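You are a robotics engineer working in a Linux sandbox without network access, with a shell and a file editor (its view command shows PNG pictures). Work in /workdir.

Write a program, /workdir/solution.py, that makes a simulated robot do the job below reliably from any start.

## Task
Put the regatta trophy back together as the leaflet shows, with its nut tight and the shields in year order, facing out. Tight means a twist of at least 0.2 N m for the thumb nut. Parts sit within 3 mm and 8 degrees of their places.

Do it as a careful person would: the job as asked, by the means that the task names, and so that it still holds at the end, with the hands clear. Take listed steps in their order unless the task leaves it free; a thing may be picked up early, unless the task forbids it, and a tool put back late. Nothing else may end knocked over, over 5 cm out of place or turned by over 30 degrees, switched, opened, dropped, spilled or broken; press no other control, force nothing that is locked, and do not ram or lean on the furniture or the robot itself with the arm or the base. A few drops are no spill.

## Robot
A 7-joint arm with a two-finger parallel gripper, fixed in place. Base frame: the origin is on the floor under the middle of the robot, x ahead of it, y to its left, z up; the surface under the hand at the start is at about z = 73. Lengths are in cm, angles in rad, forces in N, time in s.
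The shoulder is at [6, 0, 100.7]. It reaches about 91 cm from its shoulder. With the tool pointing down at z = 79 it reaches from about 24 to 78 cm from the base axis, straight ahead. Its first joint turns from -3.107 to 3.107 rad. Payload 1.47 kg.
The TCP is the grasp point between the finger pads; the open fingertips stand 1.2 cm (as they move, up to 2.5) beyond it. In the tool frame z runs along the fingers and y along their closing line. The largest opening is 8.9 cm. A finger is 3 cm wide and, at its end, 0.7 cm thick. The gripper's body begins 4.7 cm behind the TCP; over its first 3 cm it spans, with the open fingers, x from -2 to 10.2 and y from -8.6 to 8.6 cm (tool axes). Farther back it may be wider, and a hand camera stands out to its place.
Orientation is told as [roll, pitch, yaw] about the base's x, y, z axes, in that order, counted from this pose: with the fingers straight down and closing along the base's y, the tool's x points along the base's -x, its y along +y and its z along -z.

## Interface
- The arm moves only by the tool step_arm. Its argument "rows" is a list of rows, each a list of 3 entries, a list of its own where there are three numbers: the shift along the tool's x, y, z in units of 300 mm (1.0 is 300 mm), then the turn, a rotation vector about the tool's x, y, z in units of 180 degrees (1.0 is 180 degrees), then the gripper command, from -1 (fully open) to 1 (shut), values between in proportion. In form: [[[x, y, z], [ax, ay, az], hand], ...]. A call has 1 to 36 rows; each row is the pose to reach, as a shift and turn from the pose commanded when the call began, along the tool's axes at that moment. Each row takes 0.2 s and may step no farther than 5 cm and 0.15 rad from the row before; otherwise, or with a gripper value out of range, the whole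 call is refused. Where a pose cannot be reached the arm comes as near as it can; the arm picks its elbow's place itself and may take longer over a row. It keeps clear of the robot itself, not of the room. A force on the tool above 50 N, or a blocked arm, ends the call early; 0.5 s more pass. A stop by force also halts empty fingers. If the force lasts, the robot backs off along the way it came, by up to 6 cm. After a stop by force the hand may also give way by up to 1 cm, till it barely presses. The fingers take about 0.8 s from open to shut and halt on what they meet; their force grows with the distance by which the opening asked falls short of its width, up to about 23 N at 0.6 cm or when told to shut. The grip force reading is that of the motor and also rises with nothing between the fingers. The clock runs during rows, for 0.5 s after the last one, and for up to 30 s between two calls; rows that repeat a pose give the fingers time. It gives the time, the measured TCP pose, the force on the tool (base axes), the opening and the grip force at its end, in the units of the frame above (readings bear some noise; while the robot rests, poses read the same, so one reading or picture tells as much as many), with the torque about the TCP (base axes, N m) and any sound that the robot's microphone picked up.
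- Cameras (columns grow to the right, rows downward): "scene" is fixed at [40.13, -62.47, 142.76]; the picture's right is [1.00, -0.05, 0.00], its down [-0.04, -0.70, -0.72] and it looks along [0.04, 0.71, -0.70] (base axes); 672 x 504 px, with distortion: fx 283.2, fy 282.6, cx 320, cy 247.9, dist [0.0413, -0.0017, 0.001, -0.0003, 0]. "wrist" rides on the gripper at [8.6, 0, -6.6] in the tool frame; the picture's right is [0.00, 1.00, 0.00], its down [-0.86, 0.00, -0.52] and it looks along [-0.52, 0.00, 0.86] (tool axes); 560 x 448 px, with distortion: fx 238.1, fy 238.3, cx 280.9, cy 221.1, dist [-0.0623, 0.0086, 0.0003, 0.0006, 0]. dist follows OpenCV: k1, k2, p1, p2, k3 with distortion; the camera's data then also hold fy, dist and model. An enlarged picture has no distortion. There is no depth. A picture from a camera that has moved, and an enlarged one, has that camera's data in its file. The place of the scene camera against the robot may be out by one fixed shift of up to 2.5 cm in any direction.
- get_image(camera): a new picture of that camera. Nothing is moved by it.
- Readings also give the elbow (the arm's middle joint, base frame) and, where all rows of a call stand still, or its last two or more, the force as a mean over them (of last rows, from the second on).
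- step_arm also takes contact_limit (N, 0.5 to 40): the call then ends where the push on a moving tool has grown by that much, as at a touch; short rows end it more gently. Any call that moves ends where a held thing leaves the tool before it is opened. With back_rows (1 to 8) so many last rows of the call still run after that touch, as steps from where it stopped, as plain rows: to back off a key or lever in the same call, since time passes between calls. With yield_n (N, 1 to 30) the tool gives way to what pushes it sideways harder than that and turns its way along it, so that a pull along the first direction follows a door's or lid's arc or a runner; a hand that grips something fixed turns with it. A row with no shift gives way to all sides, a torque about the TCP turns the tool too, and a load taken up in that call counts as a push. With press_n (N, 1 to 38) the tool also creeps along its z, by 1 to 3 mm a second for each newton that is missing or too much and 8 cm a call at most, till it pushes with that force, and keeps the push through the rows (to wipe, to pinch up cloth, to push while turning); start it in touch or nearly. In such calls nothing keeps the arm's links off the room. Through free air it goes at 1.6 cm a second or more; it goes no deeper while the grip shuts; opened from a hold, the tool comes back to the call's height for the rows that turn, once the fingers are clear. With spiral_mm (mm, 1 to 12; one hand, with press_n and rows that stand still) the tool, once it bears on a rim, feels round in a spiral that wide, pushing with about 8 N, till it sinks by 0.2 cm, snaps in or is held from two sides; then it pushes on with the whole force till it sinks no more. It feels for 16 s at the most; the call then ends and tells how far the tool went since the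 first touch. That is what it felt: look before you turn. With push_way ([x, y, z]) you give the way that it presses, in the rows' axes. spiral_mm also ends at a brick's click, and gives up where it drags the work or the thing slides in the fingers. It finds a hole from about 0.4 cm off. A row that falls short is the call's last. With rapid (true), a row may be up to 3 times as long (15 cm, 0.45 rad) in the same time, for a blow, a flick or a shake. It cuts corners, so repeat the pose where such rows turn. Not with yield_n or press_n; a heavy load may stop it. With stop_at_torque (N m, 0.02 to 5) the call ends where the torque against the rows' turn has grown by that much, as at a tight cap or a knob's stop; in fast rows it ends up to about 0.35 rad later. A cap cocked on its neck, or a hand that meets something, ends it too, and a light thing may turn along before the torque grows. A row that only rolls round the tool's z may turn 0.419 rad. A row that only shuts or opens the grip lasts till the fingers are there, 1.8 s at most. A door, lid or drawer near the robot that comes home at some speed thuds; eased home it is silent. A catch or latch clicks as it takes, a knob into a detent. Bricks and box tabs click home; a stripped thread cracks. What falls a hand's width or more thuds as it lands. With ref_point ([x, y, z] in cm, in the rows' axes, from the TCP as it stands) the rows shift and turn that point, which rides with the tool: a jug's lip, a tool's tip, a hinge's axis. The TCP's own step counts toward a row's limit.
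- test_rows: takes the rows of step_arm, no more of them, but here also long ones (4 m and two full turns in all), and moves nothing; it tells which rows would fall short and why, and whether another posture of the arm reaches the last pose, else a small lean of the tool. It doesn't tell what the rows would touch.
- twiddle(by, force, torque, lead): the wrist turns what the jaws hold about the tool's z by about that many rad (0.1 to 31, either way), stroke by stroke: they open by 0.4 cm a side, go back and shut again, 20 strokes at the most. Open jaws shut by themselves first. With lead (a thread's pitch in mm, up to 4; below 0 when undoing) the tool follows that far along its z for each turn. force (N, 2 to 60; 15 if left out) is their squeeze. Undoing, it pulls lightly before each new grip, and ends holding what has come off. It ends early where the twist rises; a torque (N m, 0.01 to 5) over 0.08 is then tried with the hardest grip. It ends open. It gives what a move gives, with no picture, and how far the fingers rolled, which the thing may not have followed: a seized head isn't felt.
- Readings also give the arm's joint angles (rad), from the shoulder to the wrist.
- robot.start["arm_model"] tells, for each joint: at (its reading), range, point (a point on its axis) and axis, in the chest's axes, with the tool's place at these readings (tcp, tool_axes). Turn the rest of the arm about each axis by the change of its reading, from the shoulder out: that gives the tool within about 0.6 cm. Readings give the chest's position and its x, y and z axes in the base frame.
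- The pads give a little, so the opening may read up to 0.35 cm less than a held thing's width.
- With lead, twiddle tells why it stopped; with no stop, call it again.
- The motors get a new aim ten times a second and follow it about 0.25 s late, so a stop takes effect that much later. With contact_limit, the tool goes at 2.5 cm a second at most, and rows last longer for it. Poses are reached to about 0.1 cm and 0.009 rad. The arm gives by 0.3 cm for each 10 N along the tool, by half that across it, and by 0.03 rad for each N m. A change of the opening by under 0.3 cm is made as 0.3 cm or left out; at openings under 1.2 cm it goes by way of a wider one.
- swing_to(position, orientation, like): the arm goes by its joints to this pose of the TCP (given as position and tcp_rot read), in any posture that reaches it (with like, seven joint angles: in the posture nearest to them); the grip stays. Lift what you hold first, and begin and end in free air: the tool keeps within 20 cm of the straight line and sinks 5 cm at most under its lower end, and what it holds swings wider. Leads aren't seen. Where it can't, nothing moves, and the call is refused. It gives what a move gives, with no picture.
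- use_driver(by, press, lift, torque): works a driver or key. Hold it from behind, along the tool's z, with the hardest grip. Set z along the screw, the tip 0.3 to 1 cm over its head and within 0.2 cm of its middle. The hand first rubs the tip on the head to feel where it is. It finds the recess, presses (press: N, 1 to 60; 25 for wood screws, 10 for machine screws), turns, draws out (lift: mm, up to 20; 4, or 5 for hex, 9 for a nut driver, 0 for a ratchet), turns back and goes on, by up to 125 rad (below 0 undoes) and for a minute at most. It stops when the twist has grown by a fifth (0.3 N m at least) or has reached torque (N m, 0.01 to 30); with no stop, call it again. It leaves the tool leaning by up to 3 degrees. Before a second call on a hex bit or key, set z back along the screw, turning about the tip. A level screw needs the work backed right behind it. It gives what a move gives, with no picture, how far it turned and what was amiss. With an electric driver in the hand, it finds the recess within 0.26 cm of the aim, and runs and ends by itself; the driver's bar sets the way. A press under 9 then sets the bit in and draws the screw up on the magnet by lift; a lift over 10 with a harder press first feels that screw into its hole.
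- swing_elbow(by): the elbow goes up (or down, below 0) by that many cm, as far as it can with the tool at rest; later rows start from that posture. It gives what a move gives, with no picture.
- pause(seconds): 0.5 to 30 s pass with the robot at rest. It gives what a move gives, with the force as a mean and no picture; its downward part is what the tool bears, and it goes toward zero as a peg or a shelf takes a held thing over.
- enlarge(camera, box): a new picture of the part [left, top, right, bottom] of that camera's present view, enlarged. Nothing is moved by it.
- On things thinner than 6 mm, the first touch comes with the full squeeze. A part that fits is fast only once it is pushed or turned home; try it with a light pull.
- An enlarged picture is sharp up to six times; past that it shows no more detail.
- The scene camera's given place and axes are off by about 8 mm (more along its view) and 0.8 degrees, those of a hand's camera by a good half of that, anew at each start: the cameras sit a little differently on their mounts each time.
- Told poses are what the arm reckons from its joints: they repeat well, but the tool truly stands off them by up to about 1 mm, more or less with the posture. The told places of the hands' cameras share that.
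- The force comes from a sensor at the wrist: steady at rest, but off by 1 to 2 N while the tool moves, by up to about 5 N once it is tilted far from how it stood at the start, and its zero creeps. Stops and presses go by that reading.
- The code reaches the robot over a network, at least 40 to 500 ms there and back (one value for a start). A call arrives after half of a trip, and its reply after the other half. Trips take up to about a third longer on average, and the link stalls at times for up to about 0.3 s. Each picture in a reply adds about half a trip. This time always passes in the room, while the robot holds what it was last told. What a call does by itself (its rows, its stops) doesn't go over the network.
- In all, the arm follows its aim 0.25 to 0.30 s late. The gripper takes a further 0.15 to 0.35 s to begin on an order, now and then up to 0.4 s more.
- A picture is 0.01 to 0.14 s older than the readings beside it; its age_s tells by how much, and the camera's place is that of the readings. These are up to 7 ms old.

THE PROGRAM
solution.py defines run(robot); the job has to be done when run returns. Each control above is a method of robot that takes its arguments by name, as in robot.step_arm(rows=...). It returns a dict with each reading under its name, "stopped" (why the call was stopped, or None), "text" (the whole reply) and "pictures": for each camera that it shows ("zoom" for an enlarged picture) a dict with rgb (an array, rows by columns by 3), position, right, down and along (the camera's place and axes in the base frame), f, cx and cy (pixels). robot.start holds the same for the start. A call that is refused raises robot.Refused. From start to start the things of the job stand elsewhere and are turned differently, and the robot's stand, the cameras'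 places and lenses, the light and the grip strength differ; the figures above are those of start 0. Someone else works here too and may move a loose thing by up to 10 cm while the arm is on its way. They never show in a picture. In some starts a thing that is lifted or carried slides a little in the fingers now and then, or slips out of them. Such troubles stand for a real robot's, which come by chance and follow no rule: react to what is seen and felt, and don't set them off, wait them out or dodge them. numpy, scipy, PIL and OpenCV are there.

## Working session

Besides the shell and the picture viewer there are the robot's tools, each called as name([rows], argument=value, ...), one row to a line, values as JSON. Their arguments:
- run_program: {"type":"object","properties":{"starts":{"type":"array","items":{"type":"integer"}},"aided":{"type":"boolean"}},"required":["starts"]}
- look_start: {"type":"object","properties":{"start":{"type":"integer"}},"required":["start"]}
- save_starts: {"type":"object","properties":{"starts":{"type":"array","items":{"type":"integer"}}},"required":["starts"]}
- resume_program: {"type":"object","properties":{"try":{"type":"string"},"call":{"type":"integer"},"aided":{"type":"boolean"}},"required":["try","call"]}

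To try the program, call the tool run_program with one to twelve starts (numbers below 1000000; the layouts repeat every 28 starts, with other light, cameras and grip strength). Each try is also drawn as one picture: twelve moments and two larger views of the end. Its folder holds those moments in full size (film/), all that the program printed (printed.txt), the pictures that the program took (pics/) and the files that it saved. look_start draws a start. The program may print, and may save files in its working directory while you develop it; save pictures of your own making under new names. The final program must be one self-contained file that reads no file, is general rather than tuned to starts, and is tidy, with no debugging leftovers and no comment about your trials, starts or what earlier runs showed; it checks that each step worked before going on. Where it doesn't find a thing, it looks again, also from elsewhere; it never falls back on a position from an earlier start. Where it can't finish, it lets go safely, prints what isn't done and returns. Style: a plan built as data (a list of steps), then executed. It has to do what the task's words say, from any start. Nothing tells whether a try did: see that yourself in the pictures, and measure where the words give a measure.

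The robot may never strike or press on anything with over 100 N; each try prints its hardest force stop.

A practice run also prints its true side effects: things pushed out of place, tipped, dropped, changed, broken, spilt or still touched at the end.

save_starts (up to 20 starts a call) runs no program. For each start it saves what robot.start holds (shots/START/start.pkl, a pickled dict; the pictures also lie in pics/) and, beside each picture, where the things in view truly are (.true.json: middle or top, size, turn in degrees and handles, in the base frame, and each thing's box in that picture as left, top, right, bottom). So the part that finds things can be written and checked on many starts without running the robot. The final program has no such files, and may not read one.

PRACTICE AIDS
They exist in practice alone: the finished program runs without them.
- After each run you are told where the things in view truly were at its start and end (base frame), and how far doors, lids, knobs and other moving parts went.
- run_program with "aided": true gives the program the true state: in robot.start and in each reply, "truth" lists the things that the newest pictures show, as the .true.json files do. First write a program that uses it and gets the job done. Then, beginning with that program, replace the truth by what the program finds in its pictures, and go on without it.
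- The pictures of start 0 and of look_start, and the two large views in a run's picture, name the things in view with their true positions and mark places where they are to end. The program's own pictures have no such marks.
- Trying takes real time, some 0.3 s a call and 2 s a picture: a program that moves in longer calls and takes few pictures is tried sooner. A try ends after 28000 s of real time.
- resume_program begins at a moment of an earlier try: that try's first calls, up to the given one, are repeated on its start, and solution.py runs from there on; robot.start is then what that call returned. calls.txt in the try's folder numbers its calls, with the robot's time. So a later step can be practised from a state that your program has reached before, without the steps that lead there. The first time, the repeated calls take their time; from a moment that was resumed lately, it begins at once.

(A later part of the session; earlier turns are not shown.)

```bash
cd /workdir && cat src/g_sight*
```

```text
# ---------------------------------------------------------------- seeing

# Slacks: how far a pose is likely to be off, along and about its three axes.
STILL = (0.1, 0.1, 0.04, 0.002, 0.002, 0.006)  # a thing on the table that has not stirred
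STANDING = (0.6, 0.6, 0.04, 0.002, 0.002, 0.06)  # one that may have
FALLEN = (0.6, 0.6, 0.2, 0.06, 0.06, 0.1)  # a part that has come down by itself
SEATED = (0.06, 0.06, 0.03, 0.04, 0.03, 0.03)  # a part in its seat
LET_GO = (0.1, 0.1, 0.3, 0.06, 0.05, 0.04)  # a part that has just been let go in its seat
ASIDE = (0.1, 0.3, 0.1, 0.002, 0.002, 0.002)  # the fingers, as the camera sees them
WOBBLE = (0.04, 0.04, 0.04, 0.001, 0.001, 0.001)  # a told camera pose
MOUNTING = (0.8, 0.8, 0.8, 0.01, 0.01, 0.01)  # the camera on its bracket
ROUGH = (1.2, 0.9, 0.6, 0.4, 0.3, 0.2)  # how far edges are sought, round by round
COARSE = (0.6, 0.4, 0.25, 0.15, 0.08, 0.05, 0.05)
FINE = (0.15, 0.08, 0.05, 0.05)
SEEN, SURE = 0.52, 0.65  # the least support for a thing that is expected, and for one that is not
SWEEPS = (55, 1), (42, -1), (62, -1), (48, 1)  # the radius of a sweep, and the side that the camera is on
SIDELONG = (0, -0.4), (0, -0.2), (np.pi, 0.9), (0.5, -0.4), (-0.5, -0.4), (np.pi, 0.7), (0, 0)  # turns and leans
LETTERED = 0.08  # the least ripple of log brightness across a year
ALL_ROUND = upright(30, 10, TABLE), (65, 90)  # the middle and the span of all that the arm reaches
WORKTOP = upright(-5, -15), (60, 36)  # the same for the table, in the leaflet's frame


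def about(slack, T):
    """A slack that is given along the room's axes, along those of a pose."""
    return np.sqrt(np.square(np.reshape(slack, (2, 3))) @ np.square(T[:3, :3])).ravel()


class Eye:
    """The camera on the hand."""

    def __init__(self, arm):
        self.arm, self.mount = arm, Frame()
        self.lens = View(arm.robot.start["pictures"]["wrist"], self.mount)
        self.on_tool = inverse(arm.hand.pose) @ self.lens.local

    def look(self, points=None, margin=0.0):
        """A new picture; enlarged to these points and a margin round them, if they are given."""
        arm = self.arm
        if points is None:
            picture = arm.robot.get_image(camera="wrist")["pictures"]["wrist"]
        else:
            around = (points[:, None] + margin * np.vstack([np.eye(3), -np.eye(3)])).reshape(-1, 3)
            pixels = self.lens.project(around, arm.hand.pose @ self.on_tool @ self.mount.local)
            low, high = np.clip([pixels.min(0), pixels.max(0)], 0, self.lens.size)
            half = self.lens.size * max(((high - low) / self.lens.size).max(), 0.2) / 2
            middle = np.clip((low + high) / 2, half, self.lens.size - half)
            corners = [int(value) for value in np.r_[middle - half, middle + half]]
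            picture = arm.robot.enlarge(camera="wrist", box=corners)["pictures"]["zoom"]
        view = View(picture, self.mount, things=arm.things)
        arm.align(view.local @ inverse(self.on_tool))
        view.hand = [(fingers(arm.width), arm.hand.pose)]
        return view

    def centre(self):
        """Finds where the middle between the empty fingers lies for the camera."""
        arm = self.arm
        pads = Thing("pads", Kind(Shape(fingers(arm.width).corners[:2], spacing=0.15)), parent=arm.hand)
        view = self.look(pads.corners, 1.0)
        view.hand = view.things = ()
        fit([(view, pads)], {pads: ASIDE}, (0.3, 0.2, 0.15, 0.1) + FINE[1:])
        if view.support(pads) > 0.7:
            self.on_tool = pose((0, -pads.local[1, 3], 0)) @ self.on_tool
            arm.align(view.local @ inverse(self.on_tool))

    def go(self, T):
        """Takes the hand to a pose in free air, if the arm can get there."""
        arm = self.arm
        stance = arm.posture(T, 0.0, arm.width)
        if not stance or arm.clearance(T, arm.width, arm.cargo(), stance.angles) < 2.5:
            return False
        try:
            arm.travel(stance)
        except Missing:
            raise
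        except Trouble:
            return False
        return True

    def visit(self, point, distance, yaw, leans):
        """Takes the camera to where it sees the point from this distance, clear of the fingers."""
        for lean in leans:
            T = tool_pose((0, 0, 0), yaw, lean)
            T[:3, 3] = point - apply(T @ self.on_tool, distance * unit(np.array([0.0, -0.25, 1.0])))
            if self.go(T):
                return True
        return False

    def look_round(self, point, distance, points, margin, count=2):
        """Pictures of these points from above, with the camera on different sides."""
        views, heading = [], self.arm.linkage.bearing(point)
        for turn, lean in ((1.57, 0.1), (-1.57, 0.1), (0.6, 0.3), (-0.6, 0.3), (2.6, -0.2), (-2.6, -0.2)):
            if len(views) < count and any(self.visit(point, distance + extra, heading + turn, (lean, 0.45, -0.35))
                                          for extra in (0, 8)):
                views.append(self.look(points, margin))
        return views

    def sweep(self, radius, side):
        """Pictures of all that lies before the robot, from high up."""
        arm, views = self.arm, []
        arm.rise(max(TABLE + 37 - arm.hand.pose[2, 3], 0))
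        bearings = np.radians(np.arange(-50, 101, 25))
        if arm.linkage.bearing(arm.hand.pose[:3, 3]) > bearings.mean():
            bearings = bearings[::-1]
        for bearing in bearings:
            x, y = arm.linkage.shoulder[:2] + radius * np.array([np.cos(bearing), np.sin(bearing)])
            if self.go(tool_pose((x, y, TABLE + 40), bearing + side * 1.57, 0.3)):
                views.append(self.look())
        return views


class Scout:
    """Finds the things and keeps track of them."""

    def __init__(self, arm):
        self.arm, self.eye = arm, Eye(arm)
        self.things = {name: Thing(name, kind) for name, kind in LOOSE.items()}
        self.shields = [Thing(name, SHIELD, slot, self.things["strip"]) for name, slot in zip(ENAMELS, STRIP_SLOTS)]
        rig = [Thing(name, kind, slot, self.things["block"]) for name, (kind, slot) in RIG.items()]
        self.things.update({thing.name: thing for thing in self.shields + rig})
        self.furniture = Thing("furniture", FURNITURE)
        self.calibrated, self.sweeps = False, cycle(SWEEPS)

    def group(self, thing):
        """This thing and what stands on it."""
        return [other for other in self.things.values() if thing in other.chain]

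    def enter(self, thing, known=True):
        """Enters a thing, with what stands on it, among those that the arm minds; or strikes it out."""
        group = self.group(thing)
        self.arm.things[:] = [other for other in self.arm.things if other not in group] + (group if known else [])

    def refit(self, views, thing, reaches=COARSE, slack=None):
        """Fits a thing, and all that stands together with it, to the pictures."""
        root = thing.chain[-1]
        group, tries = self.group(root), []
        start = [other.local for other in group]
        loose = STANDING if root.standing and root.home[2, 3] < TABLE + 0.1 else FALLEN
        for freedom, rounds, favour in ((STILL, FINE, 0.03), (loose, reaches, 0.0)):
            for other, local in zip(group, start):
                other.local = local
            slacks = dict.fromkeys(group, SEATED) | {root: about(freedom, root.home)} | (slack or {})
            fit([(view, other) for view in views for other in group], slacks, rounds)
            tries.append((support(views, group) + support(views, [thing]) + 2 * favour,
                          [other.local for other in group]))
        for other, local in zip(group, highest(tries)[1]):
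            other.local = local
        root.home = slid(root.home, root.local)
        if thing.parent and support(views, [thing]) < 0.75:
            self.retilt(views, thing, slacks[thing])

    @staticmethod
    def retilt(views, part, slack):
        """Fits a part in its seat anew from several tilts, as it may lean any way there."""
        tries = [(support(views, [part]) + 0.03, part.local)]
        for tilt in circle(0.035, 0, 6):
            part.local = part.home @ pose(turn=tilt)
            fit([(view, part) for view in views], {part: slack}, FINE)
            tries.append((support(views, [part]), part.local))
        part.local = highest(tries)[1]

    def confirm(self, views, thing, reaches=COARSE, slack=None):
        """Refits a thing that has to be where it is believed to be, as has all that carries it."""
        root = thing.chain[-1]
        before = {other: (other.home, other.local) for other in self.group(root)}
        self.refit(views, thing, reaches, slack)
        for other in dict.fromkeys([root, thing]):
            if support(views, self.group(other)) < SEEN:
                for member, (home, local) in before.items():
                    member.home, member.local = home, local
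                raise Missing(other)

    def merit(self, views, thing):
        """How well the pictures bear a thing out, by its edges and colour, and how well it could be there."""
        merit = support(views, self.group(thing))
        if thing.kind.round:
            top = circle(0.95, thing.shape.vertices[:, 2].max() + 0.03, 16)
            hues = [hue for hue in (view.hue(thing, top) for view in views) if hue is not None]
            stray = min((np.linalg.norm(hue - thing.hue) for hue in hues), default=0.0)
            merit -= 0.5 * np.clip(stray - 0.35, 0, 0.6)
        if thing.parent:
            return merit + 0.05 - 0.5 * max(gap_between(thing.home, thing.local)[0] - 0.6, 0)
        points = apply(raised(thing.pose, 0.3), thing.shape.points[::4])
        gap = min((other.shape.distance(apply(inverse(other.pose), points), 1.0)
                   for other in self.arm.things if thing not in other.chain), default=1.0)
        return merit - 0.4 * (gap < -0.25)

    def places(self, views, thing, ground, span, rests, floor=None):
        """Where a thing may be lying within a level area, by a quick look."""
        found = []
        for rest in rests:
            thing.put(rest)
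            spins = not (thing.kind.round and abs(rest[2, 2]) > 0.9)
            found += [(T @ rest, None) for T in scan(views, self.group(thing), ground, span, spins,
                                                     3 if floor else 8, floor)]
        return found

    def rank(self, views, thing, places):
        """Fits a thing at each of these places.  Gives the merits and the fitted places, the best first."""
        mount, group, ranking = self.eye.mount, self.group(thing), []
        mounting = mount.local
        self.enter(thing)
        for local, parent in places:
            thing.put(local, parent)
            near = [view for view in views if view.shows(thing.corners, thing).mean() > 0.1]
            slack = {thing: LET_GO if parent else about((1.0, 1.0, 0.04, 0.002, 0.002, 0.1), local)}
            if not self.calibrated:
                mount.local, slack[mount] = mounting, MOUNTING
            fit([(view, other) for view in near for other in group], slack, ROUGH[2 * self.calibrated:])
            fitted = thing.local if parent else slid(local, thing.local)
            ranking.append((self.merit(near, thing), fitted, parent, mount.local))
        ranking.sort(key=lambda entry: -entry[0])
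        mount.local = ranking[0][3]
        return [entry[:3] for entry in ranking]

    def single_out(self, thing, ranking, least=SURE):
        """Looks closely at the likeliest places for a thing.  Tells whether it is at one of them."""
        for merit, *place in ranking[:3]:
            if merit < least - 0.2:
                break
            thing.put(*place)
            views = self.eye.look_round(thing.middle, 23 + thing.shape.radius, thing.corners, 4.0)
            rivals = [other for _, *other in ranking
                      if gap_between(Frame(*other).pose, thing.pose)[0] < thing.shape.radius + 2]
            thing.put(*self.rank(views, thing, rivals)[0][1:])
            self.refit(views, thing, slack={thing: LET_GO} if thing.parent else None)
            if self.merit(views, thing) > least:
                if thing.kind is SHIELD and not thing.standing:
                    self.read_shields(views, [thing])
                return True
        return False

    def find(self, views, thing, ground, span):
        """Puts a thing at its likeliest place on the table.  Tells whether it is there."""
        ranking = self.rank(views, thing, self.places(views, thing, ground, span, [np.eye(4)]))
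        best, T, _ = ranking[0]
        rival = max((merit for merit, other, _ in ranking if max(gap_between(T, other)) > 1), default=0.0)
        thing.put(T)
        if self.calibrated:
            found = best > max(0.7, rival + 0.2) or self.single_out(thing, ranking, SURE - 0.05)
        else:
            found = best > SEEN
        self.enter(thing, found)
        return found

    def searches(self, point):
        """Sets of pictures with the ground that they cover: round a point first, then of everything."""
        area = upright(*point[:2], TABLE)
        yield self.eye.look_round(area[:3, 3], 40, apply(area, circle(19, 0)), 1.0), area, (22, 22)
        for radius, side in SWEEPS[:3]:
            yield self.eye.sweep(radius, side), self.things["leaflet"].pose @ WORKTOP[0], WORKTOP[1]

    def seek(self, thing, hints=()):
        """Looks for a thing that is not where it was; hints are seats that it may have dropped into."""
        was, point = (thing.local, thing.parent), thing.middle
        tall = not thing.kind.grips
        self.enter(thing, tall)
        for count, (views, ground, span) in enumerate(self.searches(point)):
            places = self.places(views, thing, ground, span, thing.kind.rests)
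            for floor in () if tall else map(self.things.get, ("plinth", "strip", "block")):
                *half, top = floor.shape.corners[0].max(0)
                places += self.places(views, thing, raised(floor.pose, top), half, thing.kind.rests, floor)
            if self.single_out(thing, self.rank(views, thing, places + list(hints)), SURE - 0.03 * count):
                return
            thing.put(*was)
            self.enter(thing, tall)
        raise Defeat(f"the {thing.name} is nowhere to be seen")

    def calibrate(self):
        """Finds how the camera sits on its bracket, from pictures of the plinth from all sides."""
        plinth, mount, views = self.things["plinth"], self.eye.mount, []
        heading = self.arm.linkage.bearing(plinth.middle)
        for turn, lean in ((0.9, 0), (1.6, 0.5), (2.4, -0.1), (3.14, 0.6), (3.9, -0.1), (4.7, 0.5), (5.4, 0)):
            if self.eye.visit(apply(plinth.pose, (0, 0, 4)), 27, heading + turn, (lean, 0.2)):
                view, tries = self.eye.look(plinth.corners, 1.5), []
                for x, y, _ in [(0, 0, 0), *circle(1.3, 0, 8)]:
                    view.local = pose((x, y, 0)) @ view.home
                    fit([(view, plinth)], {view: (1, 1, 1, 0.02, 0.02, 0.02)}, ROUGH + (0.1,))
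                    tries.append((view.support(plinth), view.local))
                best, view.local = highest(tries)
                if best > SEEN:
                    views.append(view)
                slack = {mount: MOUNTING, plinth: (3, 3, 0.03, 0.001, 0.001, 0.1)} | dict.fromkeys(views, WOBBLE)
                fit([(view, plinth) for view in views], slack, (0.1, 0.1, 0.05))
        if len(views) < 4 or max(gap_between(view.home, view.local)[0] for view in views) > 0.25:
            raise Trouble("the pictures of the plinth do not agree")
        plinth.put(slid(plinth.home, plinth.local))
        self.calibrated = True

    @staticmethod
    def read_shields(views, shields):
        """Turns each shield so that its year is on its -y side, and tells them apart by their enamels.

        Gives the number of years that show.
        """
        faces = [[face for face in (view.face(shield) for view in views) if face] for shield in shields]
        if not all(faces):
            return 0
        places, misfits, years = [], [], 0
        for shield, (ripple, side, hue) in zip(shields, map(highest, faces)):
            front = ripple > LETTERED
            places.append((shield.home @ (HALF_TURN if front == (side > 0) else np.eye(4)), shield.parent))
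            misfits.append([np.square(hue - other.hue).sum() if front else 0.01 * (other is not shield)
                            for other in shields])
            years += front
        for i, j in zip(*linear_sum_assignment(misfits)):
            shields[j].put(*places[i])
        return years

    def read_row(self, base):
        """Reads the shields that stand in a row on a base.  Tells whether enough of their years have shown."""
        views, row = [], np.vstack([shield.corners for shield in self.shields])
        for first, side in product((0, 2, 4), (1.57, -1.57)):
            if any(self.eye.visit(row.mean(0), distance, yaw_of(base.pose) + side + turn, [lean])
                   for (turn, lean), distance in product(SIDELONG[first:], (26, 33))):
                views.append(self.eye.look(row, 2.5))
                self.confirm(views[-1:], base)
                if self.read_shields(views, self.shields) >= len(self.shields) - 1:
                    return True
        return False

    def survey(self):
        """Looks for the things that are not yet known, in one sweep.  Tells whether all are known now."""
        arm, things = self.arm, self.things
        views = self.eye.sweep(*next(self.sweeps))
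        if not self.calibrated:
            arm.things.clear()
            for name in ("plinth", "leaflet", "block"):
                if not self.find(views, things[name], *ALL_ROUND):
                    raise Trouble(f"the {name} is not in sight")
            self.furniture.put(np.eye(4), things["leaflet"])
            arm.bounds[1:] = [self.furniture]
            self.calibrate()
            for name in ("leaflet", "block"):
                self.refit(views, things[name], ROUGH)
        ground, span = things["leaflet"].pose @ WORKTOP[0], WORKTOP[1]
        return all([things[name] in arm.things or self.find(views, things[name], ground, span) for name in LOOSE])
```

```bash
cd /workdir && head -c 29000 src/h_job*
```

```text
# ---------------------------------------------------------------- the job

# A step puts a part in its seat on a base, or looks.  The stroke is the way from first touch to the seat.
Step = namedtuple("Step", "action part base seat stroke", defaults=(None,) * 4)

PLAN = [
    Step("survey"),
    Step("read", base="strip"),
    Step("slot", "blue shield", "plinth", upright(0.0, -4.5, 3.4), 1.2),  # 2017
    Step("slot", "white shield", "plinth", upright(-4.2, -4.5, 3.4), 1.2),  # 2016
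    Step("slot", "red shield", "plinth", upright(-8.4, -4.5, 3.4), 1.2),  # 2015
    Step("slot", "yellow shield", "plinth", upright(4.2, -4.5, 3.4), 1.2),  # 2018
    Step("slot", "green shield", "plinth", upright(8.4, -4.5, 3.4), 1.2),  # 2019
    Step("proofread", base="plinth"),
    Step("thread", "round tier", "plinth", upright(0, 0.7, 3.4), 11.1),
    Step("thread", "bell foot", "plinth", upright(0, 0.7, 5.2), 9.3),
    Step("thread", "column", "plinth", upright(0, 0.7, 6.8), 7.7),
    Step("thread", "sea disc", "plinth", upright(0, 0.7, 9.4), 5.1),
    Step("thread", "hull", "plinth", upright(0, 0.7, 10.6), 3.9),
    Step("screw", "thumb nut", "plinth", upright(0, 0.7, 13.2), 1.3),
    Step("slot", "rudder", "hull", upright(7.6, 0, 2.6), 4.0),
    Step("slot", "mainsail", "hull", upright(-2.9, 0, 2.6), 2.2),
    Step("slot", "jib", "hull", upright(-6.0, 0, 2.6), 2.2),
    Step("review", base="plinth"),
]
MOUNTS = {step.part: step for step in PLAN if step.part}

# Where a part can be put: a seat on a base, or with no base a pose on the table.  The part is let
# go `short` above it, with the hand leaning by no more than `lean`.
Spot = namedtuple("Spot", "base seat stroke short lean", defaults=(0.0, 0.0, np.inf))

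GAPS = (0.2, -0.05)  # the gap that the hand keeps from other things, and the one that it may make do with
TWIST, PITCH = 0.3, 1.0  # the nut's torque in N m, and its thread's lead in mm
ATTEMPTS = 10


def level(T):
    """A tool pose, rolled about the TCP till the fingers close along a level line, if they nearly do."""
    line = T[:3, 1]
    out = pose(turn=np.cross(line, unit(line * (1, 1, 0))) * (abs(line[2]) < 0.37)) @ T
    out[:3, 3] = T[:3, 3]
    return out


def spins(part):
    """The turns about its own z that leave a part the same."""
    return [upright(yaw=k * np.pi / 8) for k in range(16 if part.kind.round else 1)]


class Job:
    """Carries out the steps of the plan."""

    def __init__(self, robot):
        self.arm = Arm(robot)
        self.scout = Scout(self.arm)
        self.eye, self.things = self.scout.eye, self.scout.things
        self.grip, self.hold = None, Frame()  # the hold is how far the part is from where the grip would have it
        self.lost, self.hints = [], {}
        self.misses, self.tight = 0, False

    # ------------------------------------------------------------ choosing

    def free_ground(self, part):
        """The two places on the table that are best for putting a part down."""
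        grid = apply(self.things["leaflet"].pose,
                     [(x, y, 0) for x in range(-36, 31, 3) for y in range(-40, -15, 3)])
        taken = np.vstack([apply(thing.pose, thing.shape.points[::5])
                           for thing in self.arm.things if thing is not part])
        room = np.linalg.norm(grid[:, None, :2] - taken[:, :2], axis=2).min(1) - part.shape.radius
        merit = np.minimum(room, 8) - 0.2 * np.abs([self.arm.linkage.radius(point) - 50 for point in grid])
        first = grid[merit.argmax()]
        return first, grid[np.argmax(merit - 50 * (np.linalg.norm(grid - first, axis=1) < 10))]

    def occupant(self, step):
        """The step of another part that stands in this step's slot; or None."""
        return next((MOUNTS[shield.name] for shield in self.scout.shields
                     if shield.name != step.part and shield.parent is self.things[step.base]
                     and gap_between(shield.local, step.seat)[0] < 2), None)

    def spots(self, step):
        """Lists of spots for a part: first its seat, then others from which it can be taken anew."""
        part, base = self.things[step.part], self.things[step.base]

        def in_slot(holder, seat):
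            return [Spot(holder, seat, step.stroke, short) for short in np.arange(0, step.stroke - 0.55, 0.3)]

        def on_table(rests):
            return [Spot(None, upright(*point[:2], TABLE, yaw) @ pose(-apply(rest, part.shape.middle) * (1, 1, 0))
                         @ rest) for point in self.free_ground(part) for rest in rests
                    for yaw in np.arange(1 if part.kind.round and abs(rest[2, 2]) > 0.9 else 12) * np.pi / 6]

        def free(spot):
            T = Frame(spot.seat, spot.base).pose
            return max(gap_between(T, part.pose)) > 1 and all(
                distance_between(other.shape, other.pose, part.shape, T, 1.0) > 0.15
                for other in self.arm.things if other not in (part, spot.base))

        if step.action == "slot":
            holder, slots = (self.things["strip"], STRIP_SLOTS) if part.kind is SHIELD \
                else (self.things["block"], [RIG[part.name][1]])
            yield [] if self.occupant(step) else in_slot(base, step.seat)
            stands = [(holder, slot @ turn) for slot in slots for turn in (np.eye(4), HALF_TURN)]
            for others in (stands, [(base, step.seat @ HALF_TURN)]):
                yield [spot for stand in others for spot in filter(free, in_slot(*stand))]
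            yield list(filter(free, on_table(part.kind.rests)))
        else:
            yield [Spot(base, step.seat, step.stroke, lean=0.06 if step.action == "screw" else np.inf)]
            yield list(filter(free, on_table(part.kind.rests[:1])))
            yield list(filter(free, on_table(part.kind.rests[1:2])))

    def best_spot(self, part, spots, tool, width, least):
        """The cheapest way to put a part down with the tool at this pose in its frame."""
        options = [(3 * spot.short, raised(Frame(spot.seat @ spin, spot.base).pose, spot.short) @ tool,
                    spot._replace(seat=spot.seat @ spin)) for spot in spots for spin in spins(part)]
        options = [option for option in options if awkwardness(option[1]) < option[2].lean]
        return self.arm.cheapest(options, opening(width), (part, inverse(tool)), least)

    def best_pick(self, part, grip, least):
        """The cheapest way to take a part with this grip."""
        options = [(grip.cost, level(part.pose @ spin @ grip.tool), spin @ grip.tool) for spin in spins(part)]
        return self.arm.cheapest(options, opening(grip.width), (part, inverse(grip.tool)), least)

    def choose_grip(self, step):
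        """The grip that best serves both to take a part and to put it down, and the stance for taking it."""
        part = self.things[step.part]
        picks = {}
        for spots in self.spots(step):
            for least in GAPS:
                if least not in picks:
                    picks[least] = [(*self.best_pick(part, grip, least), grip) for grip in part.kind.grips]
                lowest, choice = np.inf, None
                for cost, stance, tool, grip in sorted(picks[least], key=lambda pick: pick[0]):
                    if cost < lowest:
                        cost += self.best_spot(part, spots, grip.tool, grip.width, least)[0]
                    if cost < lowest:
                        lowest, choice = cost, (grip._replace(tool=tool), stance)
                if choice:
                    return choice
        return None, None

    def choose_spot(self, step, skip):
        """The best spot for the held part, but for the first `skip` lists of them, and the stance there."""
        part, hold = self.arm.cargo()
        for spots in list(self.spots(step))[skip:]:
            for least in GAPS:
                _, stance, spot = self.best_spot(part, spots, inverse(hold), self.arm.width, least)
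                if stance:
                    return spot, stance
        raise Trouble(f"the {part.name} can be put nowhere")

    # ------------------------------------------------------------ taking

    def surround(self, part, grip, stance):
        """Brings the open fingers round a part, with a look at it before and after."""
        arm, scout, eye = self.arm, self.scout, self.eye
        arm.set_jaws(opening(grip.width))
        arm.travel(stance)
        if grip.width < THIN:
            eye.centre()
        scout.confirm([eye.look(), eye.look(part.corners, 2.5)], part)
        tool = level(part.pose @ grip.tool)
        arm.reach(raised(tool, stance.rise))
        low = not (part.standing or part.kind.round)  # taken with the fingertips just off the ground
        stopped = arm.move(raised(tool, -0.7 * low), 0.2 if low else 0.5, contact_limit=4 if low else 6)
        if arm.hand.pose[2, 3] > tool[2, 3] + 0.5:
            scout.confirm([eye.look()], part)
            arm.refused.append(stance.angles)
            raise Trouble(f"the fingers did not get round the {part.name}: {stopped}")
        if stopped:
            arm.rise(0.1 + fingertips(grip.width) - fingertips(arm.width))
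        scout.confirm([eye.look(part.corners, 2.5)], part, COARSE[1:])
        if np.linalg.norm((arm.hand.pose - part.pose @ grip.tool)[:2, 3]) > 0.5:
            raise Trouble(f"the {part.name} has shifted")

    def drag(self, part):
        """Draws a lying part toward free ground, under the shut fingertips.  Tells whether it could try."""
        arm, goal, back = self.arm, self.free_ground(part)[0], apply(part.pose, part.shape.points.mean(0))

        def room(way):
            return min(distance_between(other.shape, other.pose, part.shape, pose(way) @ part.pose, 6.0)
                       for other in arm.things if other is not part)

        ways = [way for way in circle(5.0, 0, 16) if min(room(way / 4), room(way)) > min(room(0 * way), 0.5)]
        ways.sort(key=lambda way: np.linalg.norm(back + way - goal) - 2 * room(way))
        for lean, way, yaw in product(LEANS, ways[:4], np.arange(8) * np.pi / 4):
            T = pinch(*back, 0.0, yaw, lean)
            path = [pose(shift) @ T for shift in (6 * UP, 3 * UP, 0 * UP, way / 2, way, way + 6 * UP)]
            if all(arm.clearance(point, 0.0, skip=part, most=1.0) > GAPS[0] for point in path):
                stance = arm.posture(T, 6.0, 0.0, part)
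                if stance and arm.linkage.ease(arm.linkage.solve(path[4], stance.angles[2], stance.angles)) > 0.1:
                    arm.set_jaws(0.0)
                    arm.travel(stance)
                    arm.move(raised(T, -1.0), 0.25, contact_limit=3)
                    arm.move(pose(way) @ arm.hand.pose, 0.3, press_n=6, push_way=list(-arm.hand.pose[2, :3]))
                    arm.rise(6.0, 1.0)
                    return True
        return False

    def fetch(self, step):
        """Takes a part and lifts it clear."""
        arm, part = self.arm, self.things[step.part]
        self.hints[part] = [(part.home, part.parent)] if part.parent else []
        grip, stance = self.choose_grip(step)
        if not grip:
            if part.parent or not self.drag(part):
                raise Trouble(f"no grip on the {part.name} serves")
            raise Missing(part, "had to be drawn into the open")
        self.surround(part, grip, stance)
        arm.load_width = grip.width
        arm.set_jaws(0.0)
        if not max(grip.width / 2, grip.width - 0.9) < arm.reading["width"] < opening(grip.width) - 0.2:
            raise Missing(part, "is not between the fingers")
        D = inverse(arm.hand.pose) @ part.pose @ grip.tool
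        self.hold.put(pose((D[0, 3], 0, D[2, 3]), (0, turn_of(D)[1], 0)), arm.hand)
        part.put(inverse(grip.tool), self.hold)
        arm.load, arm.load_width, self.grip, self.misses = part, arm.reading["width"], grip, 0
        arm.reach(raised(arm.hand.pose, stance.rise), 1.0)
        self.refit_load()

    def refit_load(self):
        """Finds how the part sits in the fingers; it may have slid down or turned in them."""
        part, hold, hand = self.arm.load, self.hold, self.arm.hand
        view, home, thin = self.eye.look(part.corners, 1.5), hold.home, self.grip.width < THIN

        def attempt(slide, turn):
            hold.put(pose(-slide * hand.pose[2, :3] * (1, 0, 1), (0, turn, 0)) @ home, hand)
            fit([(view, part)], {hold: self.grip.slack}, FINE[1:] if thin else (2.5 * self.grip.slack[0],) + FINE)
            return view.support(part, across=thin), hold.local, hold.local

        share, _, local = attempt(0.0, 0.0)
        tries = [(max(share + 0.25, 0.7), home, local)]
        if tries[0][0] < 1:
            turns = (0.0,) if thin and not self.misses else (0.0, -0.07, 0.07, -0.15, 0.15)
            tries += [attempt(slide, turn) for slide, turn in product(np.arange(0, 1.55, 0.15), turns)]
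        _, hold.home, hold.local = highest(tries)

    # ------------------------------------------------------------ putting

    def tool_over(self, spot, height, shift=(0, 0)):
        """The tool's pose with the held part this high over a spot."""
        goal = Frame(spot.seat @ upright(*shift), spot.base).pose
        return raised(goal, height) @ inverse(self.arm.cargo()[1])

    def offset(self, spot):
        """Where the held part is, from a spot on a base."""
        return (inverse(spot.base.pose @ spot.seat) @ self.arm.load.pose)[:3, 3]

    def line_up(self, spot, stance):
        """Brings the held part over the mouth of a seat, by sight of both."""
        arm, scout, part, base = self.arm, self.scout, self.arm.load, spot.base.chain[-1]
        scout.confirm([self.eye.look(base.corners, 1.0)], base)
        arm.reach(self.tool_over(spot, spot.short + stance.rise))
        arm.reach(self.tool_over(spot, spot.stroke + 1.5), 0.5, contact_limit=6)
        self.refit_load()
        scout.confirm([self.eye.look(part.corners, 3.5)], base, (0.25,) + FINE)
        if arm.clearance(self.tool_over(spot, spot.short), opening(arm.width), skip=part, most=1.0) < GAPS[1] - 0.15:
            raise Trouble(f"the {part.name} has slid too far for this stance")
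        arm.reach(self.tool_over(spot, spot.stroke + 1.2), 0.25, contact_limit=6)

    def insert(self, spot):
        """Lowers the held part into its seat, feeling round for the way where it sticks."""
        arm, shift = self.arm, (0, 0)
        stopped = arm.move(self.tool_over(spot, spot.stroke - 0.5), 0.12, contact_limit=7)
        for spiral in (3, 3, 6):
            if not stopped:
                arm.move(self.tool_over(spot, spot.short, shift), 0.25, contact_limit=7)
            height = self.offset(spot)[2]
            if height < spot.short + 0.4:
                return
            caught = arm.call("step_arm", rows=[[[0, 0, 0], [0, 0, 0], 1.0]] * 3, press_n=6, spiral_mm=spiral,
                              push_way=list(-arm.hand.pose[2, :3]))
            if caught and height - 0.15 < self.offset(spot)[2] < min(spot.stroke - 0.3, spot.short + 1.3):
                return  # it is home, and sits lower in the fingers than was thought
            stopped, shift = None, self.offset(spot)[:2]
        if self.offset(spot)[2] > spot.short + 0.4:
            raise Trouble(f"the {arm.load.name} does not go in")

    def tighten(self, nut):
        """Turns the nut between the fingers down its thread till it is tight."""
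        arm = self.arm
        arm.load, arm.jaws, arm.load_width = None, 1.0, nut.kind.grips[0].width
        for _ in range(6):
            stopped = arm.call("twiddle", by=20, torque=TWIST, lead=PITCH)
            if stopped:
                break
        self.tight = "rose to the torque" in (stopped or "")

    def leave(self, part, spot, rise):
        """Lets go of a part, goes up, and looks whether it sits as it should."""
        arm, scout = self.arm, self.scout
        arm.load = None
        part.put(spot.seat, spot.base)
        arm.set_jaws(opening(arm.load_width))
        arm.reach(raised(arm.hand.pose, rise), 1.0)
        slack = {part: LET_GO} if spot.base else None
        with suppress(Missing):
            scout.confirm([self.eye.look(part.corners, 2.5)], part, slack=slack)
            if not spot.base or self.sits(part, spot.seat):
                return
        part.put(spot.seat, spot.base)
        scout.confirm(self.eye.look_round(part.middle, 24, part.corners, 3.0), part, slack=slack)
        if spot.base and not self.sits(part, spot.seat):
            part.put(part.local, spot.base)

    def deliver(self, skip):
        """Puts the held part in its seat or, if it cannot go there as it is held, down for a new grip."""
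        arm, part = self.arm, self.arm.load
        step = MOUNTS[part.name]
        spot, stance = self.choose_spot(step, skip)
        self.hints[part] += [(raised(spot.seat, height), spot.base) for height in {0.0, spot.stroke / 2}]
        arm.travel(stance)
        try:
            if spot.base is None:
                self.refit_load()
                arm.move(self.tool_over(spot, -0.3), 0.25, contact_limit=3)
            elif step.action == "screw":
                self.line_up(spot, stance)
                arm.move(self.tool_over(spot, 0.0), 0.1, contact_limit=3)
                part.put(raised(spot.seat, self.offset(spot)[2]), spot.base)
                self.tighten(part)
            else:
                self.line_up(spot, stance)
                self.insert(spot)
        except Trouble as trouble:
            self.misses += not isinstance(trouble, Missing)
            raise
        self.leave(part, spot, stance.rise)

    def retighten(self, step):
        """Takes hold of the nut where it sits on its stud, and turns it on."""
        part = self.things[step.part]
        grip = part.kind.grips[0]
        part.put(raised(step.seat, part.local[2, 3] - step.seat[2, 3]), part.parent)
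        _, stance, tool = self.best_pick(part, grip, GAPS[1])
        if not stance:
            raise Trouble("the nut is out of reach")
        self.surround(part, grip._replace(tool=tool), stance)
        self.tighten(part)
        self.leave(part, Spot(part.parent, step.seat), stance.rise)

    # ------------------------------------------------------------ checking

    @staticmethod
    def sits(part, seat):
        shift, turn = gap_between(seat, part.local)
        return shift < 0.28 and (np.arccos(min(part.local[2, 2], 1.0)) if part.kind.round else turn) < 0.13

    def done(self, step):
        part = self.things[step.part]
        return (part.parent is self.things[step.base] and part not in self.lost and self.sits(part, step.seat)
                and (self.tight or step.action != "screw"))

    def proofread(self, base):
        """Reads the shields on the trophy, and puts right those that are out of order or face inward."""
        steps = [MOUNTS[name] for name in ENAMELS]
        return all(map(self.mount, steps)) and self.scout.read_row(base) and all(map(self.done, steps))

    def review(self, base):
        """Looks the whole trophy over, and puts back what has come out of its slot."""
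        steps = [step for step in PLAN if step.action == "slot"]
        if not all(map(self.mount, steps)):
            return False
        whole = np.vstack([thing.corners for thing in self.scout.group(base)])
        views = self.eye.look_round(apply(base.pose, (0, 0, 12)), 38, whole, 1.0)
        self.scout.confirm(views, base)
        for part in (self.things[step.part] for step in steps):
            if support(views, [part]) < SEEN:
                self.scout.confirm(self.eye.look_round(part.middle, 28, part.corners, 3.0), part)
        return True

    # ------------------------------------------------------------ carrying out

    def mount(self, step):
        """Does what a part needs next on its way to its seat.  Tells whether it is there."""
        if self.done(step):
            return True
        if step.action == "screw" and self.things[step.part].parent is self.things[step.base]:
            self.retighten(step)
        else:
            if not self.arm.load:
                self.fetch(self.occupant(step) or step)
            self.deliver(int(self.misses >= 2))
        return self.done(step)

    def attempt(self, step):
        """Has one go at a step.  Tells whether it is done."""
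        while self.lost:
            self.scout.seek(self.lost[-1], self.hints.get(self.lost[-1], ()))
            self.lost.pop()
        if step.part:
            return self.mount(step)
        if step.action == "survey":
            return self.scout.survey()
        look = {"read": self.scout.read_row, "proofread": self.proofread, "review": self.review}[step.action]
        return look(self.things[step.base])

    def carry_out(self, step):
        """Works at a step till it is done; after a mishap, backs off and goes on from how things are."""
        shaken = False
        self.arm.refused.clear()
        for _ in range(ATTEMPTS):
            try:
                if shaken:
                    self.arm.retreat()
                shaken = False
                if self.attempt(step):
                    return
            except Trouble as trouble:
                print(f"{trouble}; trying again")
                shaken = True
                if isinstance(trouble, Missing) and trouble.thing not in self.lost:
                    self.lost.append(trouble.thing)
        raise Defeat(f"too many attempts to {step.action} the {step.part or step.base or 'table'} have failed")

    def let_go(self):
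        """Puts down what the hand holds, and takes the hand clear."""
        arm = self.arm
        for task in (arm.retreat, lambda: arm.load and self.deliver(1), self.lower_load, arm.retreat,
                     lambda: arm.rise(8)):
            try:
                task()
            except Trouble as trouble:
                print(trouble)

    def lower_load(self):
        """Lowers a held part till it touches something, and lets it stand there."""
        arm, part = self.arm, self.arm.load
        if part:
            arm.move(raised(arm.hand.pose, TABLE - part.corners[:, 2].min()), 0.5, contact_limit=4)
            part.put(part.pose)
            arm.load = None


def run(robot):
    job = Job(robot)
    try:
        for step in PLAN:
            job.carry_out(step)
    except Defeat as defeat:
        print(f"Stopping: {defeat}.")
        job.let_go()
    undone = [name for name, step in MOUNTS.items() if not job.done(step)]
    print(f"Not done: {', '.join(undone)}." if undone else "The trophy is together.")
```

```bash
cd /workdir && cat dev_log.py lib.py t9.py t7.py ed.py build.sh; cat runs/018_start3/printed.txt | tail -40
```

```text
# ---- development hooks
import pickle, time, traceback
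DEV = {"n": 0, "truth": {}, "calls": 0}
np.set_printoptions(precision=3, suppress=True, linewidth=170)
def draw(v, things, gamma=0.75):
    im = ((v.rgb[..., ::-1] / 255.) ** gamma * 255).astype(np.uint8).copy()
    for t in things:
        pts, w, px, n = v.outline(t)
        if not len(px): continue
        r = max(1.2, 0.05 / v.pixel_size(pts.mean(0)))
        off, cl = v.edges_near(px, n, r)
        for p, o, c in zip(px, off, cl):
            cv2.circle(im, (int(round(p[0] * 16)), int(round(p[1] * 16))), 10, (0, 255, 0) if abs(o) < r and c > 0.4 else (255, 0, 255), -1, cv2.LINE_AA, 4)
    return im
def state():
    job = DEV["job"]
    return dict(call=DEV["calls"], mount=job.eye.mount.local, hand=job.arm.hand.pose, width=job.arm.width, hold=(job.hold.home, job.hold.local),
                on_tool=job.eye.on_tool, grip=job.grip and tuple(job.grip), known=[t.name for t in job.arm.things], angles=job.arm.angles, load_width=job.arm.load_width, tight=job.tight,
                things={t.name: (t.home, t.local, getattr(t.parent, "name", None if t.parent is None else "hold")) for t in job.things.values()})
def log(word, views, things, extra=""):
    DEV["n"] += 1
    name = f"{DEV['n']:03d}_{word}_{things[0].name.split()[0]}"
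    t = things[0]; ims = []
    for v in views:
        im = draw(v, things); cv2.putText(im, name, (4, 14), 0, 0.5, (0, 255, 255), 1); ims.append(cv2.resize(im, (560, 448)))
    if ims: cv2.imwrite(name + ".jpg", np.hstack(ims[:3]))
    offs = [np.array(x["centre"]) - t.middle for v in views[-1:] for x in v.truth or [] if t.name.split()[-1] in x["name"] or t.name in x["name"]]
    if offs: extra += f" true-off {min(offs, key=np.linalg.norm).round(1)}"
    print(" ", name, "c", DEV["calls"], [round(support(views, [x]), 2) for x in things[:1] + things[:1][0].chain[1:][-1:] if isinstance(x, Thing)], extra)
    pickle.dump(dict(state(), views=[(v.pic, v.told_hand, v.width, v.truth) for v in views]), open(name + ".pkl", "wb"))
def delta(f):
    D = inverse(f.home) @ f.local; return f"{D[:3,3].round(2)} {np.degrees(turn_of(D)).round(1)}"
class Spy:
    def __init__(s, r): s.r = r; s.start = r.start; s.Refused = r.Refused; s.take(r.start)
    def take(s, rep):
        cur = {}
        for t in rep.get("truth") or []: cur.setdefault(t["name"], []).append(t)
        for n, ts in cur.items():
            old = DEV["truth"].get(n); held = DEV.get("job") and DEV["job"].arm.load
            if old and n != "year shield" and np.linalg.norm(np.subtract(old[0]["centre"], ts[0]["centre"])) > 0.45 and not (held and (held.name.split()[-1] in n or held.name in n)):
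                print("   MOVED", n, old[0]["centre"], ts[0]["centre"], old[0]["yaw"], ts[0]["yaw"], ts[0]["tilt"], "call", DEV["calls"])
        DEV["truth"].update(cur); DEV["last_truth"] = rep.get("truth")
        if rep.get("pictures"): DEV["pic"] = list(rep["pictures"].values())[0]
    def __getattr__(s, name):
        def call(**kw):
            try: rep = getattr(s.r, name)(**kw)
            except s.Refused as e: print("   REFUSED", name, str(e)[:150]); raise
            finally: DEV["calls"] += 1
            s.take(rep)
            if rep["stopped"] or name == "twiddle" or "press_n" in kw or "heard" in rep["text"]:
                print("   ", name, "c", DEV["calls"], rep["position"], rep["ft_force"], "w", rep["width"], "spiral" * ("press_n" in kw), (rep["stopped"] or "")[:70], [l for l in rep["text"].split("\n") if l.startswith("heard")] or "")
            return rep
        return call
def wrap_method(cls, name, after=None, before=None):
    f = getattr(cls, name)
    def g(self, *a, **k):
        if before: before(self, *a, **k)
        try: out = f(self, *a, **k)
        except (Trouble, Defeat) as e:
            if after: after(self, e, *a, **k)
            raise
        if after: after(self, out, *a, **k)
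        return out
    setattr(cls, name, g)
def on_look(eye, v, *a, **k):
    if isinstance(v, View): DEV["view"] = v; v.pic, v.told_hand, v.width, v.truth = DEV["pic"], eye.arm.hand.pose, eye.arm.width, DEV["last_truth"]
wrap_method(Eye, "look", on_look)
wrap_method(Scout, "confirm", lambda s, out, views, thing, *a, **k: log("MISS" if out else "conf", views, [thing] + [t for t in s.group(thing.chain[-1]) if t is not thing], delta(thing) if thing.parent else ""))
wrap_method(Job, "refit_load", lambda j, out: log("held", [DEV["view"]], [j.arm.load], delta(j.hold) + f" w{j.arm.reading['width']}" + (f" home {j.hold.home[:3,3].round(2)} {np.degrees(turn_of(j.hold.home)).round(1)}" if gap_between(j.hold.home, np.eye(4))[0] > 0.25 or gap_between(j.hold.home, np.eye(4))[1] > 0.04 else "")))
def on_rank(s, out, views, thing, places):
    keep = thing.home, thing.local, thing.parent; thing.put(*out[0][1:])
    vs = sorted(views, key=lambda v: -v.outline(thing)[1].sum())
    log("rank", vs, s.group(thing), str([(round(m, 2), *Frame(T, p).pose[:3, 3].round(1).tolist(), round(T[2, 2], 1), p and p.name) for m, T, p in out[:3]]).replace("np.float64", ""))
    thing.home, thing.local, thing.parent = keep
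wrap_method(Scout, "rank", on_rank)
wrap_method(Scout, "single_out", lambda s, out, thing, *a: print("  single_out", thing.name, out, thing.pose[:3, 3].round(1), thing.pose[2, :3].round(2)))
wrap_method(Scout, "calibrate", lambda s, out: print("  calibrated", out, delta(s.eye.mount), "c", DEV["calls"]))
def before_read(s, views, shields):
    for sh in shields: print("   face", sh.local[:3, 3].round(1), [f and (round(float(f[0]), 2), int(f[1]), f[2].round(2).tolist()) for f in (v.face(sh) for v in views)])
plain_read = Scout.read_shields
Scout.read_shields = lambda s, views, shields: (before_read(s, views, shields), plain_read(views, shields))[1]
wrap_method(Eye, "centre", lambda e, out: print("   centre", e.on_tool[:3, 3].round(2), "bias", e.arm.bias[:3, 3].round(2)))
wrap_method(Job, "drag", lambda j, out, part: print("  drag", part.name, out))
def lean(T): return round(float(np.degrees(np.arccos(min(1, -T[2, 2])))) * (1 if T[2, 0] > -0.01 else -1))
wrap_method(Job, "choose_grip", lambda j, out, step: isinstance(out, tuple) and out[0] and print("  grip w", out[0].width, "lean", lean(out[1].tool), "cost", round(out[1].cost, 2), "rise", out[1].rise, out[1].angles.round(1)))
wrap_method(Job, "choose_spot", lambda j, out, step, skip: isinstance(out, tuple) and print("  spot", out[0].base and out[0].base.name, out[0].seat[:3, 3].round(1), round(out[0].seat[2, 2], 1), "short", out[0].short, "lean", lean(out[1].tool), "cost", round(out[1].cost, 2), "rise", out[1].rise, out[1].angles.round(1)))
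wrap_method(Job, "insert", lambda j, out, spot: j.arm.load and print("   inserted", j.offset(spot).round(2), j.arm.reading["ft_force"]))
wrap_method(Job, "mount", before=lambda j, step: j.done(step) or print(step.part, "c", DEV["calls"], "t", j.arm.reading["clock"], "cpu", round(time.process_time())))
wrap_method(Job, "__init__", lambda j, out, robot: DEV.update(job=j))
clean_run = run
def front_view(job):
    plinth = job.things["plinth"]
    if plinth in job.arm.things and any(job.eye.visit(apply(plinth.pose, (0, -4.5, 5)), d, yaw_of(plinth.pose) + 1.57, (-0.2, -0.4, 0)) for d in (26, 32, 38)):
        v = job.eye.look(np.vstack([s.corners for s in job.scout.shields]), 2.0); job.scout.confirm([v], plinth); before_read(job.scout, [v], job.scout.shields)
        cv2.imwrite("front.png", v.rgb[..., ::-1])
def run(robot):
    try:
        clean_run(Spy(robot))
        if "front" in DEVOPT: front_view(DEV["job"])
    except Exception: traceback.print_exc(file=__import__("sys").stdout)
    print("END c", DEV["calls"], "t", DEV["job"].arm.reading["clock"], "cpu", round(time.process_time())); print(" " * 3000)
DEVOPT = {"front"}
import glob, pickle, os, time, json, sys
for f in sorted(glob.glob('/workdir/src/[a-z]_*.py')):
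    if 'h_job' in f and os.environ.get('NOJOB'): continue
    exec(compile(open(f).read(),f,'exec'))
from montage import montage
np.set_printoptions(precision=3,suppress=True,linewidth=170)
def load(f): return pickle.load(open(f,'rb'))
def draw(v,things,scale=1.0,gamma=0.75):
    im=((v.rgb[...,::-1]/255.)**gamma*255).astype(np.uint8)
    im=cv2.resize(im,None,fx=scale,fy=scale,interpolation=cv2.INTER_CUBIC)
    for t in things:
        pts,w,px,n=v.outline(t)
        if not len(px): continue
        r=max(1.2,0.05/v.pixel_size(pts.mean(0)))
        off,cl=v.edges_near(px,n,r)
        for p,o,c in zip(px,off,cl):
            q=(p+0.5)*scale-0.5
            cv2.circle(im,(int(round(q[0]*16)),int(round(q[1]*16))),10,(0,255,0) if abs(o)<r and c>0.4 else (255,0,255),-1,cv2.LINE_AA,4)
    return im
class FakeRobot:
    class Refused(Exception): pass
    def __init__(s,start): s.start=load(f'/workdir/shots/{start%28}/start.pkl'); s.start.setdefault('stopped',None)
NAMES={'plinth':'trophy plinth','round tier':'round tier','bell foot':'bell foot','column':'column','sea disc':'sea disc','thumb nut':'thumb nut','hull':'boat hull'}
def truth_of(s):
    tr={}
    for f in glob.glob(f'/workdir/shots/{s%28}/pics/*.true.json'):
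        cur={}
        for t in json.load(open(f))['things']: cur.setdefault(t['name'],[]).append(t)
        for n,v in cur.items():
            if len(v)>=len(tr.get(n,[])): tr[n]=v
    for f in glob.glob(f'/workdir/runs/015_start*/truth.pkl'):
        if int(f.split('_start')[1].split('/')[0])%28==s%28:
            for n,v in load(f).items(): tr.setdefault(n,v)
    T=lambda n:upright(*tr[n][0]['centre'][:2],TABLE,np.radians(tr[n][0]['yaw']))
    out={k:T(n) for k,n in NAMES.items() if n in tr}
    if 'hull' in out: out['hull']=out['hull']@upright(0.73)
    out['block']=T('rudder')@upright(-0.14,3.05); ys=tr['year shield']
    out['strip']=T('shield strip') if 'shield strip' in tr else upright(*np.mean([y['centre'][:2] for y in ys],0),TABLE,np.radians(ys[0]['yaw']))
    if 'leaflet' in tr: out['leaflet']=T('leaflet')
    elif os.path.exists(f'/workdir/runs/014_start{s%28}/true.pkl'): out['leaflet']=load(f'/workdir/runs/014_start{s%28}/true.pkl')['leaflet']
    return out,tr
def sweeps(s,mount,things=(),key='pic'):
    ds=[load(f'/workdir/runs/015_start{s}/sweep{k}.pkl') for k in range(7)]
    return [View(d[key],mount,[(fingers(d['width']),d['hand'])],things) for d in ds]
SW=[122,123,135,113,120,127,131,114,124,139,125]
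def restore(f):
    """job and views from a logged moment"""
    d=load(f); s=int(f.split('_start')[1].split('/')[0]); job=Job(FakeRobot(s)); job.eye.mount.put(d['mount']); job.arm.hand.put(d['hand']); job.arm.width=d['width']; job.arm.angles=d['angles']
    job.hold.put(d['hold'][0],job.arm.hand); job.hold.local=d['hold'][1]; job.arm.load_width=d['load_width']; job.scout.calibrated=True; job.grip=d.get('grip') and Grip(*d['grip']); job.eye.on_tool=d.get('on_tool',job.eye.on_tool)
    for n,(home,local,par) in d['things'].items():
        t=job.things[n]; t.put(home,None if par is None else job.hold if par=='hold' else job.things[par]); t.local=local
        if par=='hold': job.arm.load=t
    job.arm.things[:]=[job.things[n] for n in d['known']]
    job.scout.furniture.put(np.eye(4),job.things['leaflet']); job.arm.bounds[1:]=[job.scout.furniture]
    views=[View(p,job.eye.mount,[(fingers(w),h)],job.arm.things) for p,h,w,_ in d['views']]
    for v,x in zip(views,d['views']): v.truth=x[3]
    return job,views
def moment(run,s,n): return restore(glob.glob(f'/workdir/runs/{run:03d}_start{s}/{n:03d}_*.pkl')[0])
from t7 import *
def why(arm,T,width,part):
    if awkwardness(T)==np.inf: return 'awk'
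    out=[]
    for nm,sh,sp in (('G',GRIPPER,0.5),('F',fingers(round(width,1)),0)):
        for t in arm.bounds+arm.things:
            if t is not part:
                d=distance_between(sh,T,t.shape,t.pose,2)-sp
                if d<0.2: out.append(f'{nm}:{t.name}{d:.1f}')
    for r in (0,4.5):
        e=[]
        for sw in (0,0.4,-0.4,0.8,-0.8):
            q=arm.linkage.solve(raised(T,r),sw); e.append((arm.linkage.ease(q),q))
        b=max(e,key=lambda x:x[0]); out.append(f'ease{b[0]:.2f}'+(f'(el{b[1][3]:.2f} wr{b[1][5]:.2f} cl{arm.clearance(raised(T,r),width,None,b[1],part):.1f})' if b[1] is not None else ''))
    return ' '.join(out)
if __name__=='__main__':
  for a in sys.argv[1:]:
    s,name=a.split(':'); job,_=setup(int(s)); print('==',a)
    for step in MOUNTS.values():
        part=job.things[step.part]; base=job.things[step.base]
        if step.part==name: break
        part.put(step.seat,base)
    for i,g in enumerate(part.kind.grips):
        if g.cost>0: continue
        print(i,'lean',round(np.degrees(np.arcsin(g.tool[0,2]))),'cam',np.sign(g.tool[0,0]),'| pick',why(job.arm,part.pose@g.tool,opening(g.width),part),'| place',why(job.arm,base.pose@step.seat@g.tool,opening(g.width),part))
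from lib import *
def setup(s):
    tr,raw=truth_of(s); job=Job(FakeRobot(s)); th=job.things
    if 'leaflet' not in tr:
        y=-np.pi/4 if tr['plinth'][1,3]>0 else -np.pi/2; tr['leaflet']=upright(*tr['plinth'][:3,3],y)@upright(0,21)
    miss=[n for n in LOOSE if n not in tr]
    for n in LOOSE: th[n].put(tr.get(n,upright(-50,-50,TABLE))); job.scout.enter(th[n])
    job.scout.furniture.put(np.eye(4),th['leaflet']); job.arm.bounds[1:]=[job.scout.furniture]
    return job,miss
if __name__=='__main__':
  for s in range(int(sys.argv[1]),28,2):
    job,miss=setup(s); out=[]; t0=time.time(); rng=np.random.default_rng(s)
    for sh,slot in zip(job.scout.shields,rng.permutation(5)): sh.put(STRIP_SLOTS[slot]@(HALF_TURN if rng.random()<0.5 else np.eye(4)),job.things['strip'])
    for step in MOUNTS.values():
        part=job.things[step.part]; base=job.things[step.base]
        if step.part not in miss:
          try:
            grip,st=job.choose_grip(step)
            if not grip: raise Trouble()
            for k,spots in enumerate(job.spots(step)):
                for least in GAPS:
                    c,pl,spot=job.best_spot(part,spots,grip.tool,grip.width,least)
                    if pl: break
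                if pl: break
            gp=job.arm.clearance(st.tool,opening(grip.width),skip=part,most=1.0)
            out.append(f"{step.part[:3]} {st.cost:.1f}/{c:.1f}"+(f" TIER{k}" if k else '')+(' TIGHT' if least<0 or gp<0.2 else '')+(f' short{spot.short:.1f}' if spot.short else '')+(' EDGE' if grip.cost==1 else ''))
          except Trouble as e: out.append(f'{step.part[:3]} NONE')
        part.put(step.seat,base)
    print(s,miss or '',' '.join(out),round(time.time()-t0),flush=True)
def sub(f,a,b):
    s=open(f).read(); assert s.count(a)==1,(f,a,s.count(a)); open(f,'w').write(s.replace(a,b))
#!/bin/bash
cd /workdir; cat src/[a-z]_*.py "$@" > solution.py; python -m py_compile solution.py && wc -l solution.py
bell foot c 300 t 513.3 cpu 72
  drag bell foot False
no grip on the bell foot serves; trying again
bell foot c 301 t 516.1 cpu 73
  drag bell foot False
no grip on the bell foot serves; trying again
bell foot c 302 t 518.4 cpu 74
  drag bell foot False
no grip on the bell foot serves; trying again
bell foot c 303 t 520.5 cpu 75
  drag bell foot False
no grip on the bell foot serves; trying again
bell foot c 304 t 522.6 cpu 76
  drag bell foot False
no grip on the bell foot serves; trying again
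bell foot c 305 t 524.9 cpu 77
  drag bell foot False
no grip on the bell foot serves; trying again
bell foot c 306 t 527.2 cpu 78
  drag bell foot False
no grip on the bell foot serves; trying again
bell foot c 307 t 529.4 cpu 79
  drag bell foot False
no grip on the bell foot serves; trying again
bell foot c 308 t 531.8 cpu 80
  drag bell foot False
no grip on the bell foot serves; trying again
bell foot c 309 t 534.1 cpu 81
  drag bell foot False
no grip on the bell foot serves; trying again
Stopping: too many attempts to thread the bell foot have failed.
Not done: bell foot, column, sea disc, hull, thumb nut, rudder, mainsail, jib.
  062_conf_plinth c 317 [0.83]  true-off [ 0.   0.1 -0.1]
   face [-8.4 -4.5  3.4] [(0.34, -1, [1.61, -0.24])]
   face [-4.2 -4.5  3.4] [(0.62, -1, [0.14, -0.16])]
   face [-0.  -4.5  3.4] [(0.46, -1, [-0.42, 0.58])]
   face [ 4.2 -4.5  3.4] [(0.48, -1, [0.35, -2.52])]
   face [ 8.4 -4.6  3.4] [(0.41, -1, [-0.21, -0.77])]
END c 317 t 545.5 cpu 83
                                                                                                                                                                                                                                                                                                                                                                                                                                                                                                                                                                                                                                                                                                                                                                                                                                                                                                                                                                                                                                                                                                                                                                                                                                                                                                                                                                                                                                                               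                                                                                                                                                                                                                                                                                                                                                                                                                                                                                                                                                                                                                                                                                                                                                                                                                                                                                                                                                                                                                                                                                                                                                                                                                                                                                                                                                                                                                                                                                                                                                                                                                                                         
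```

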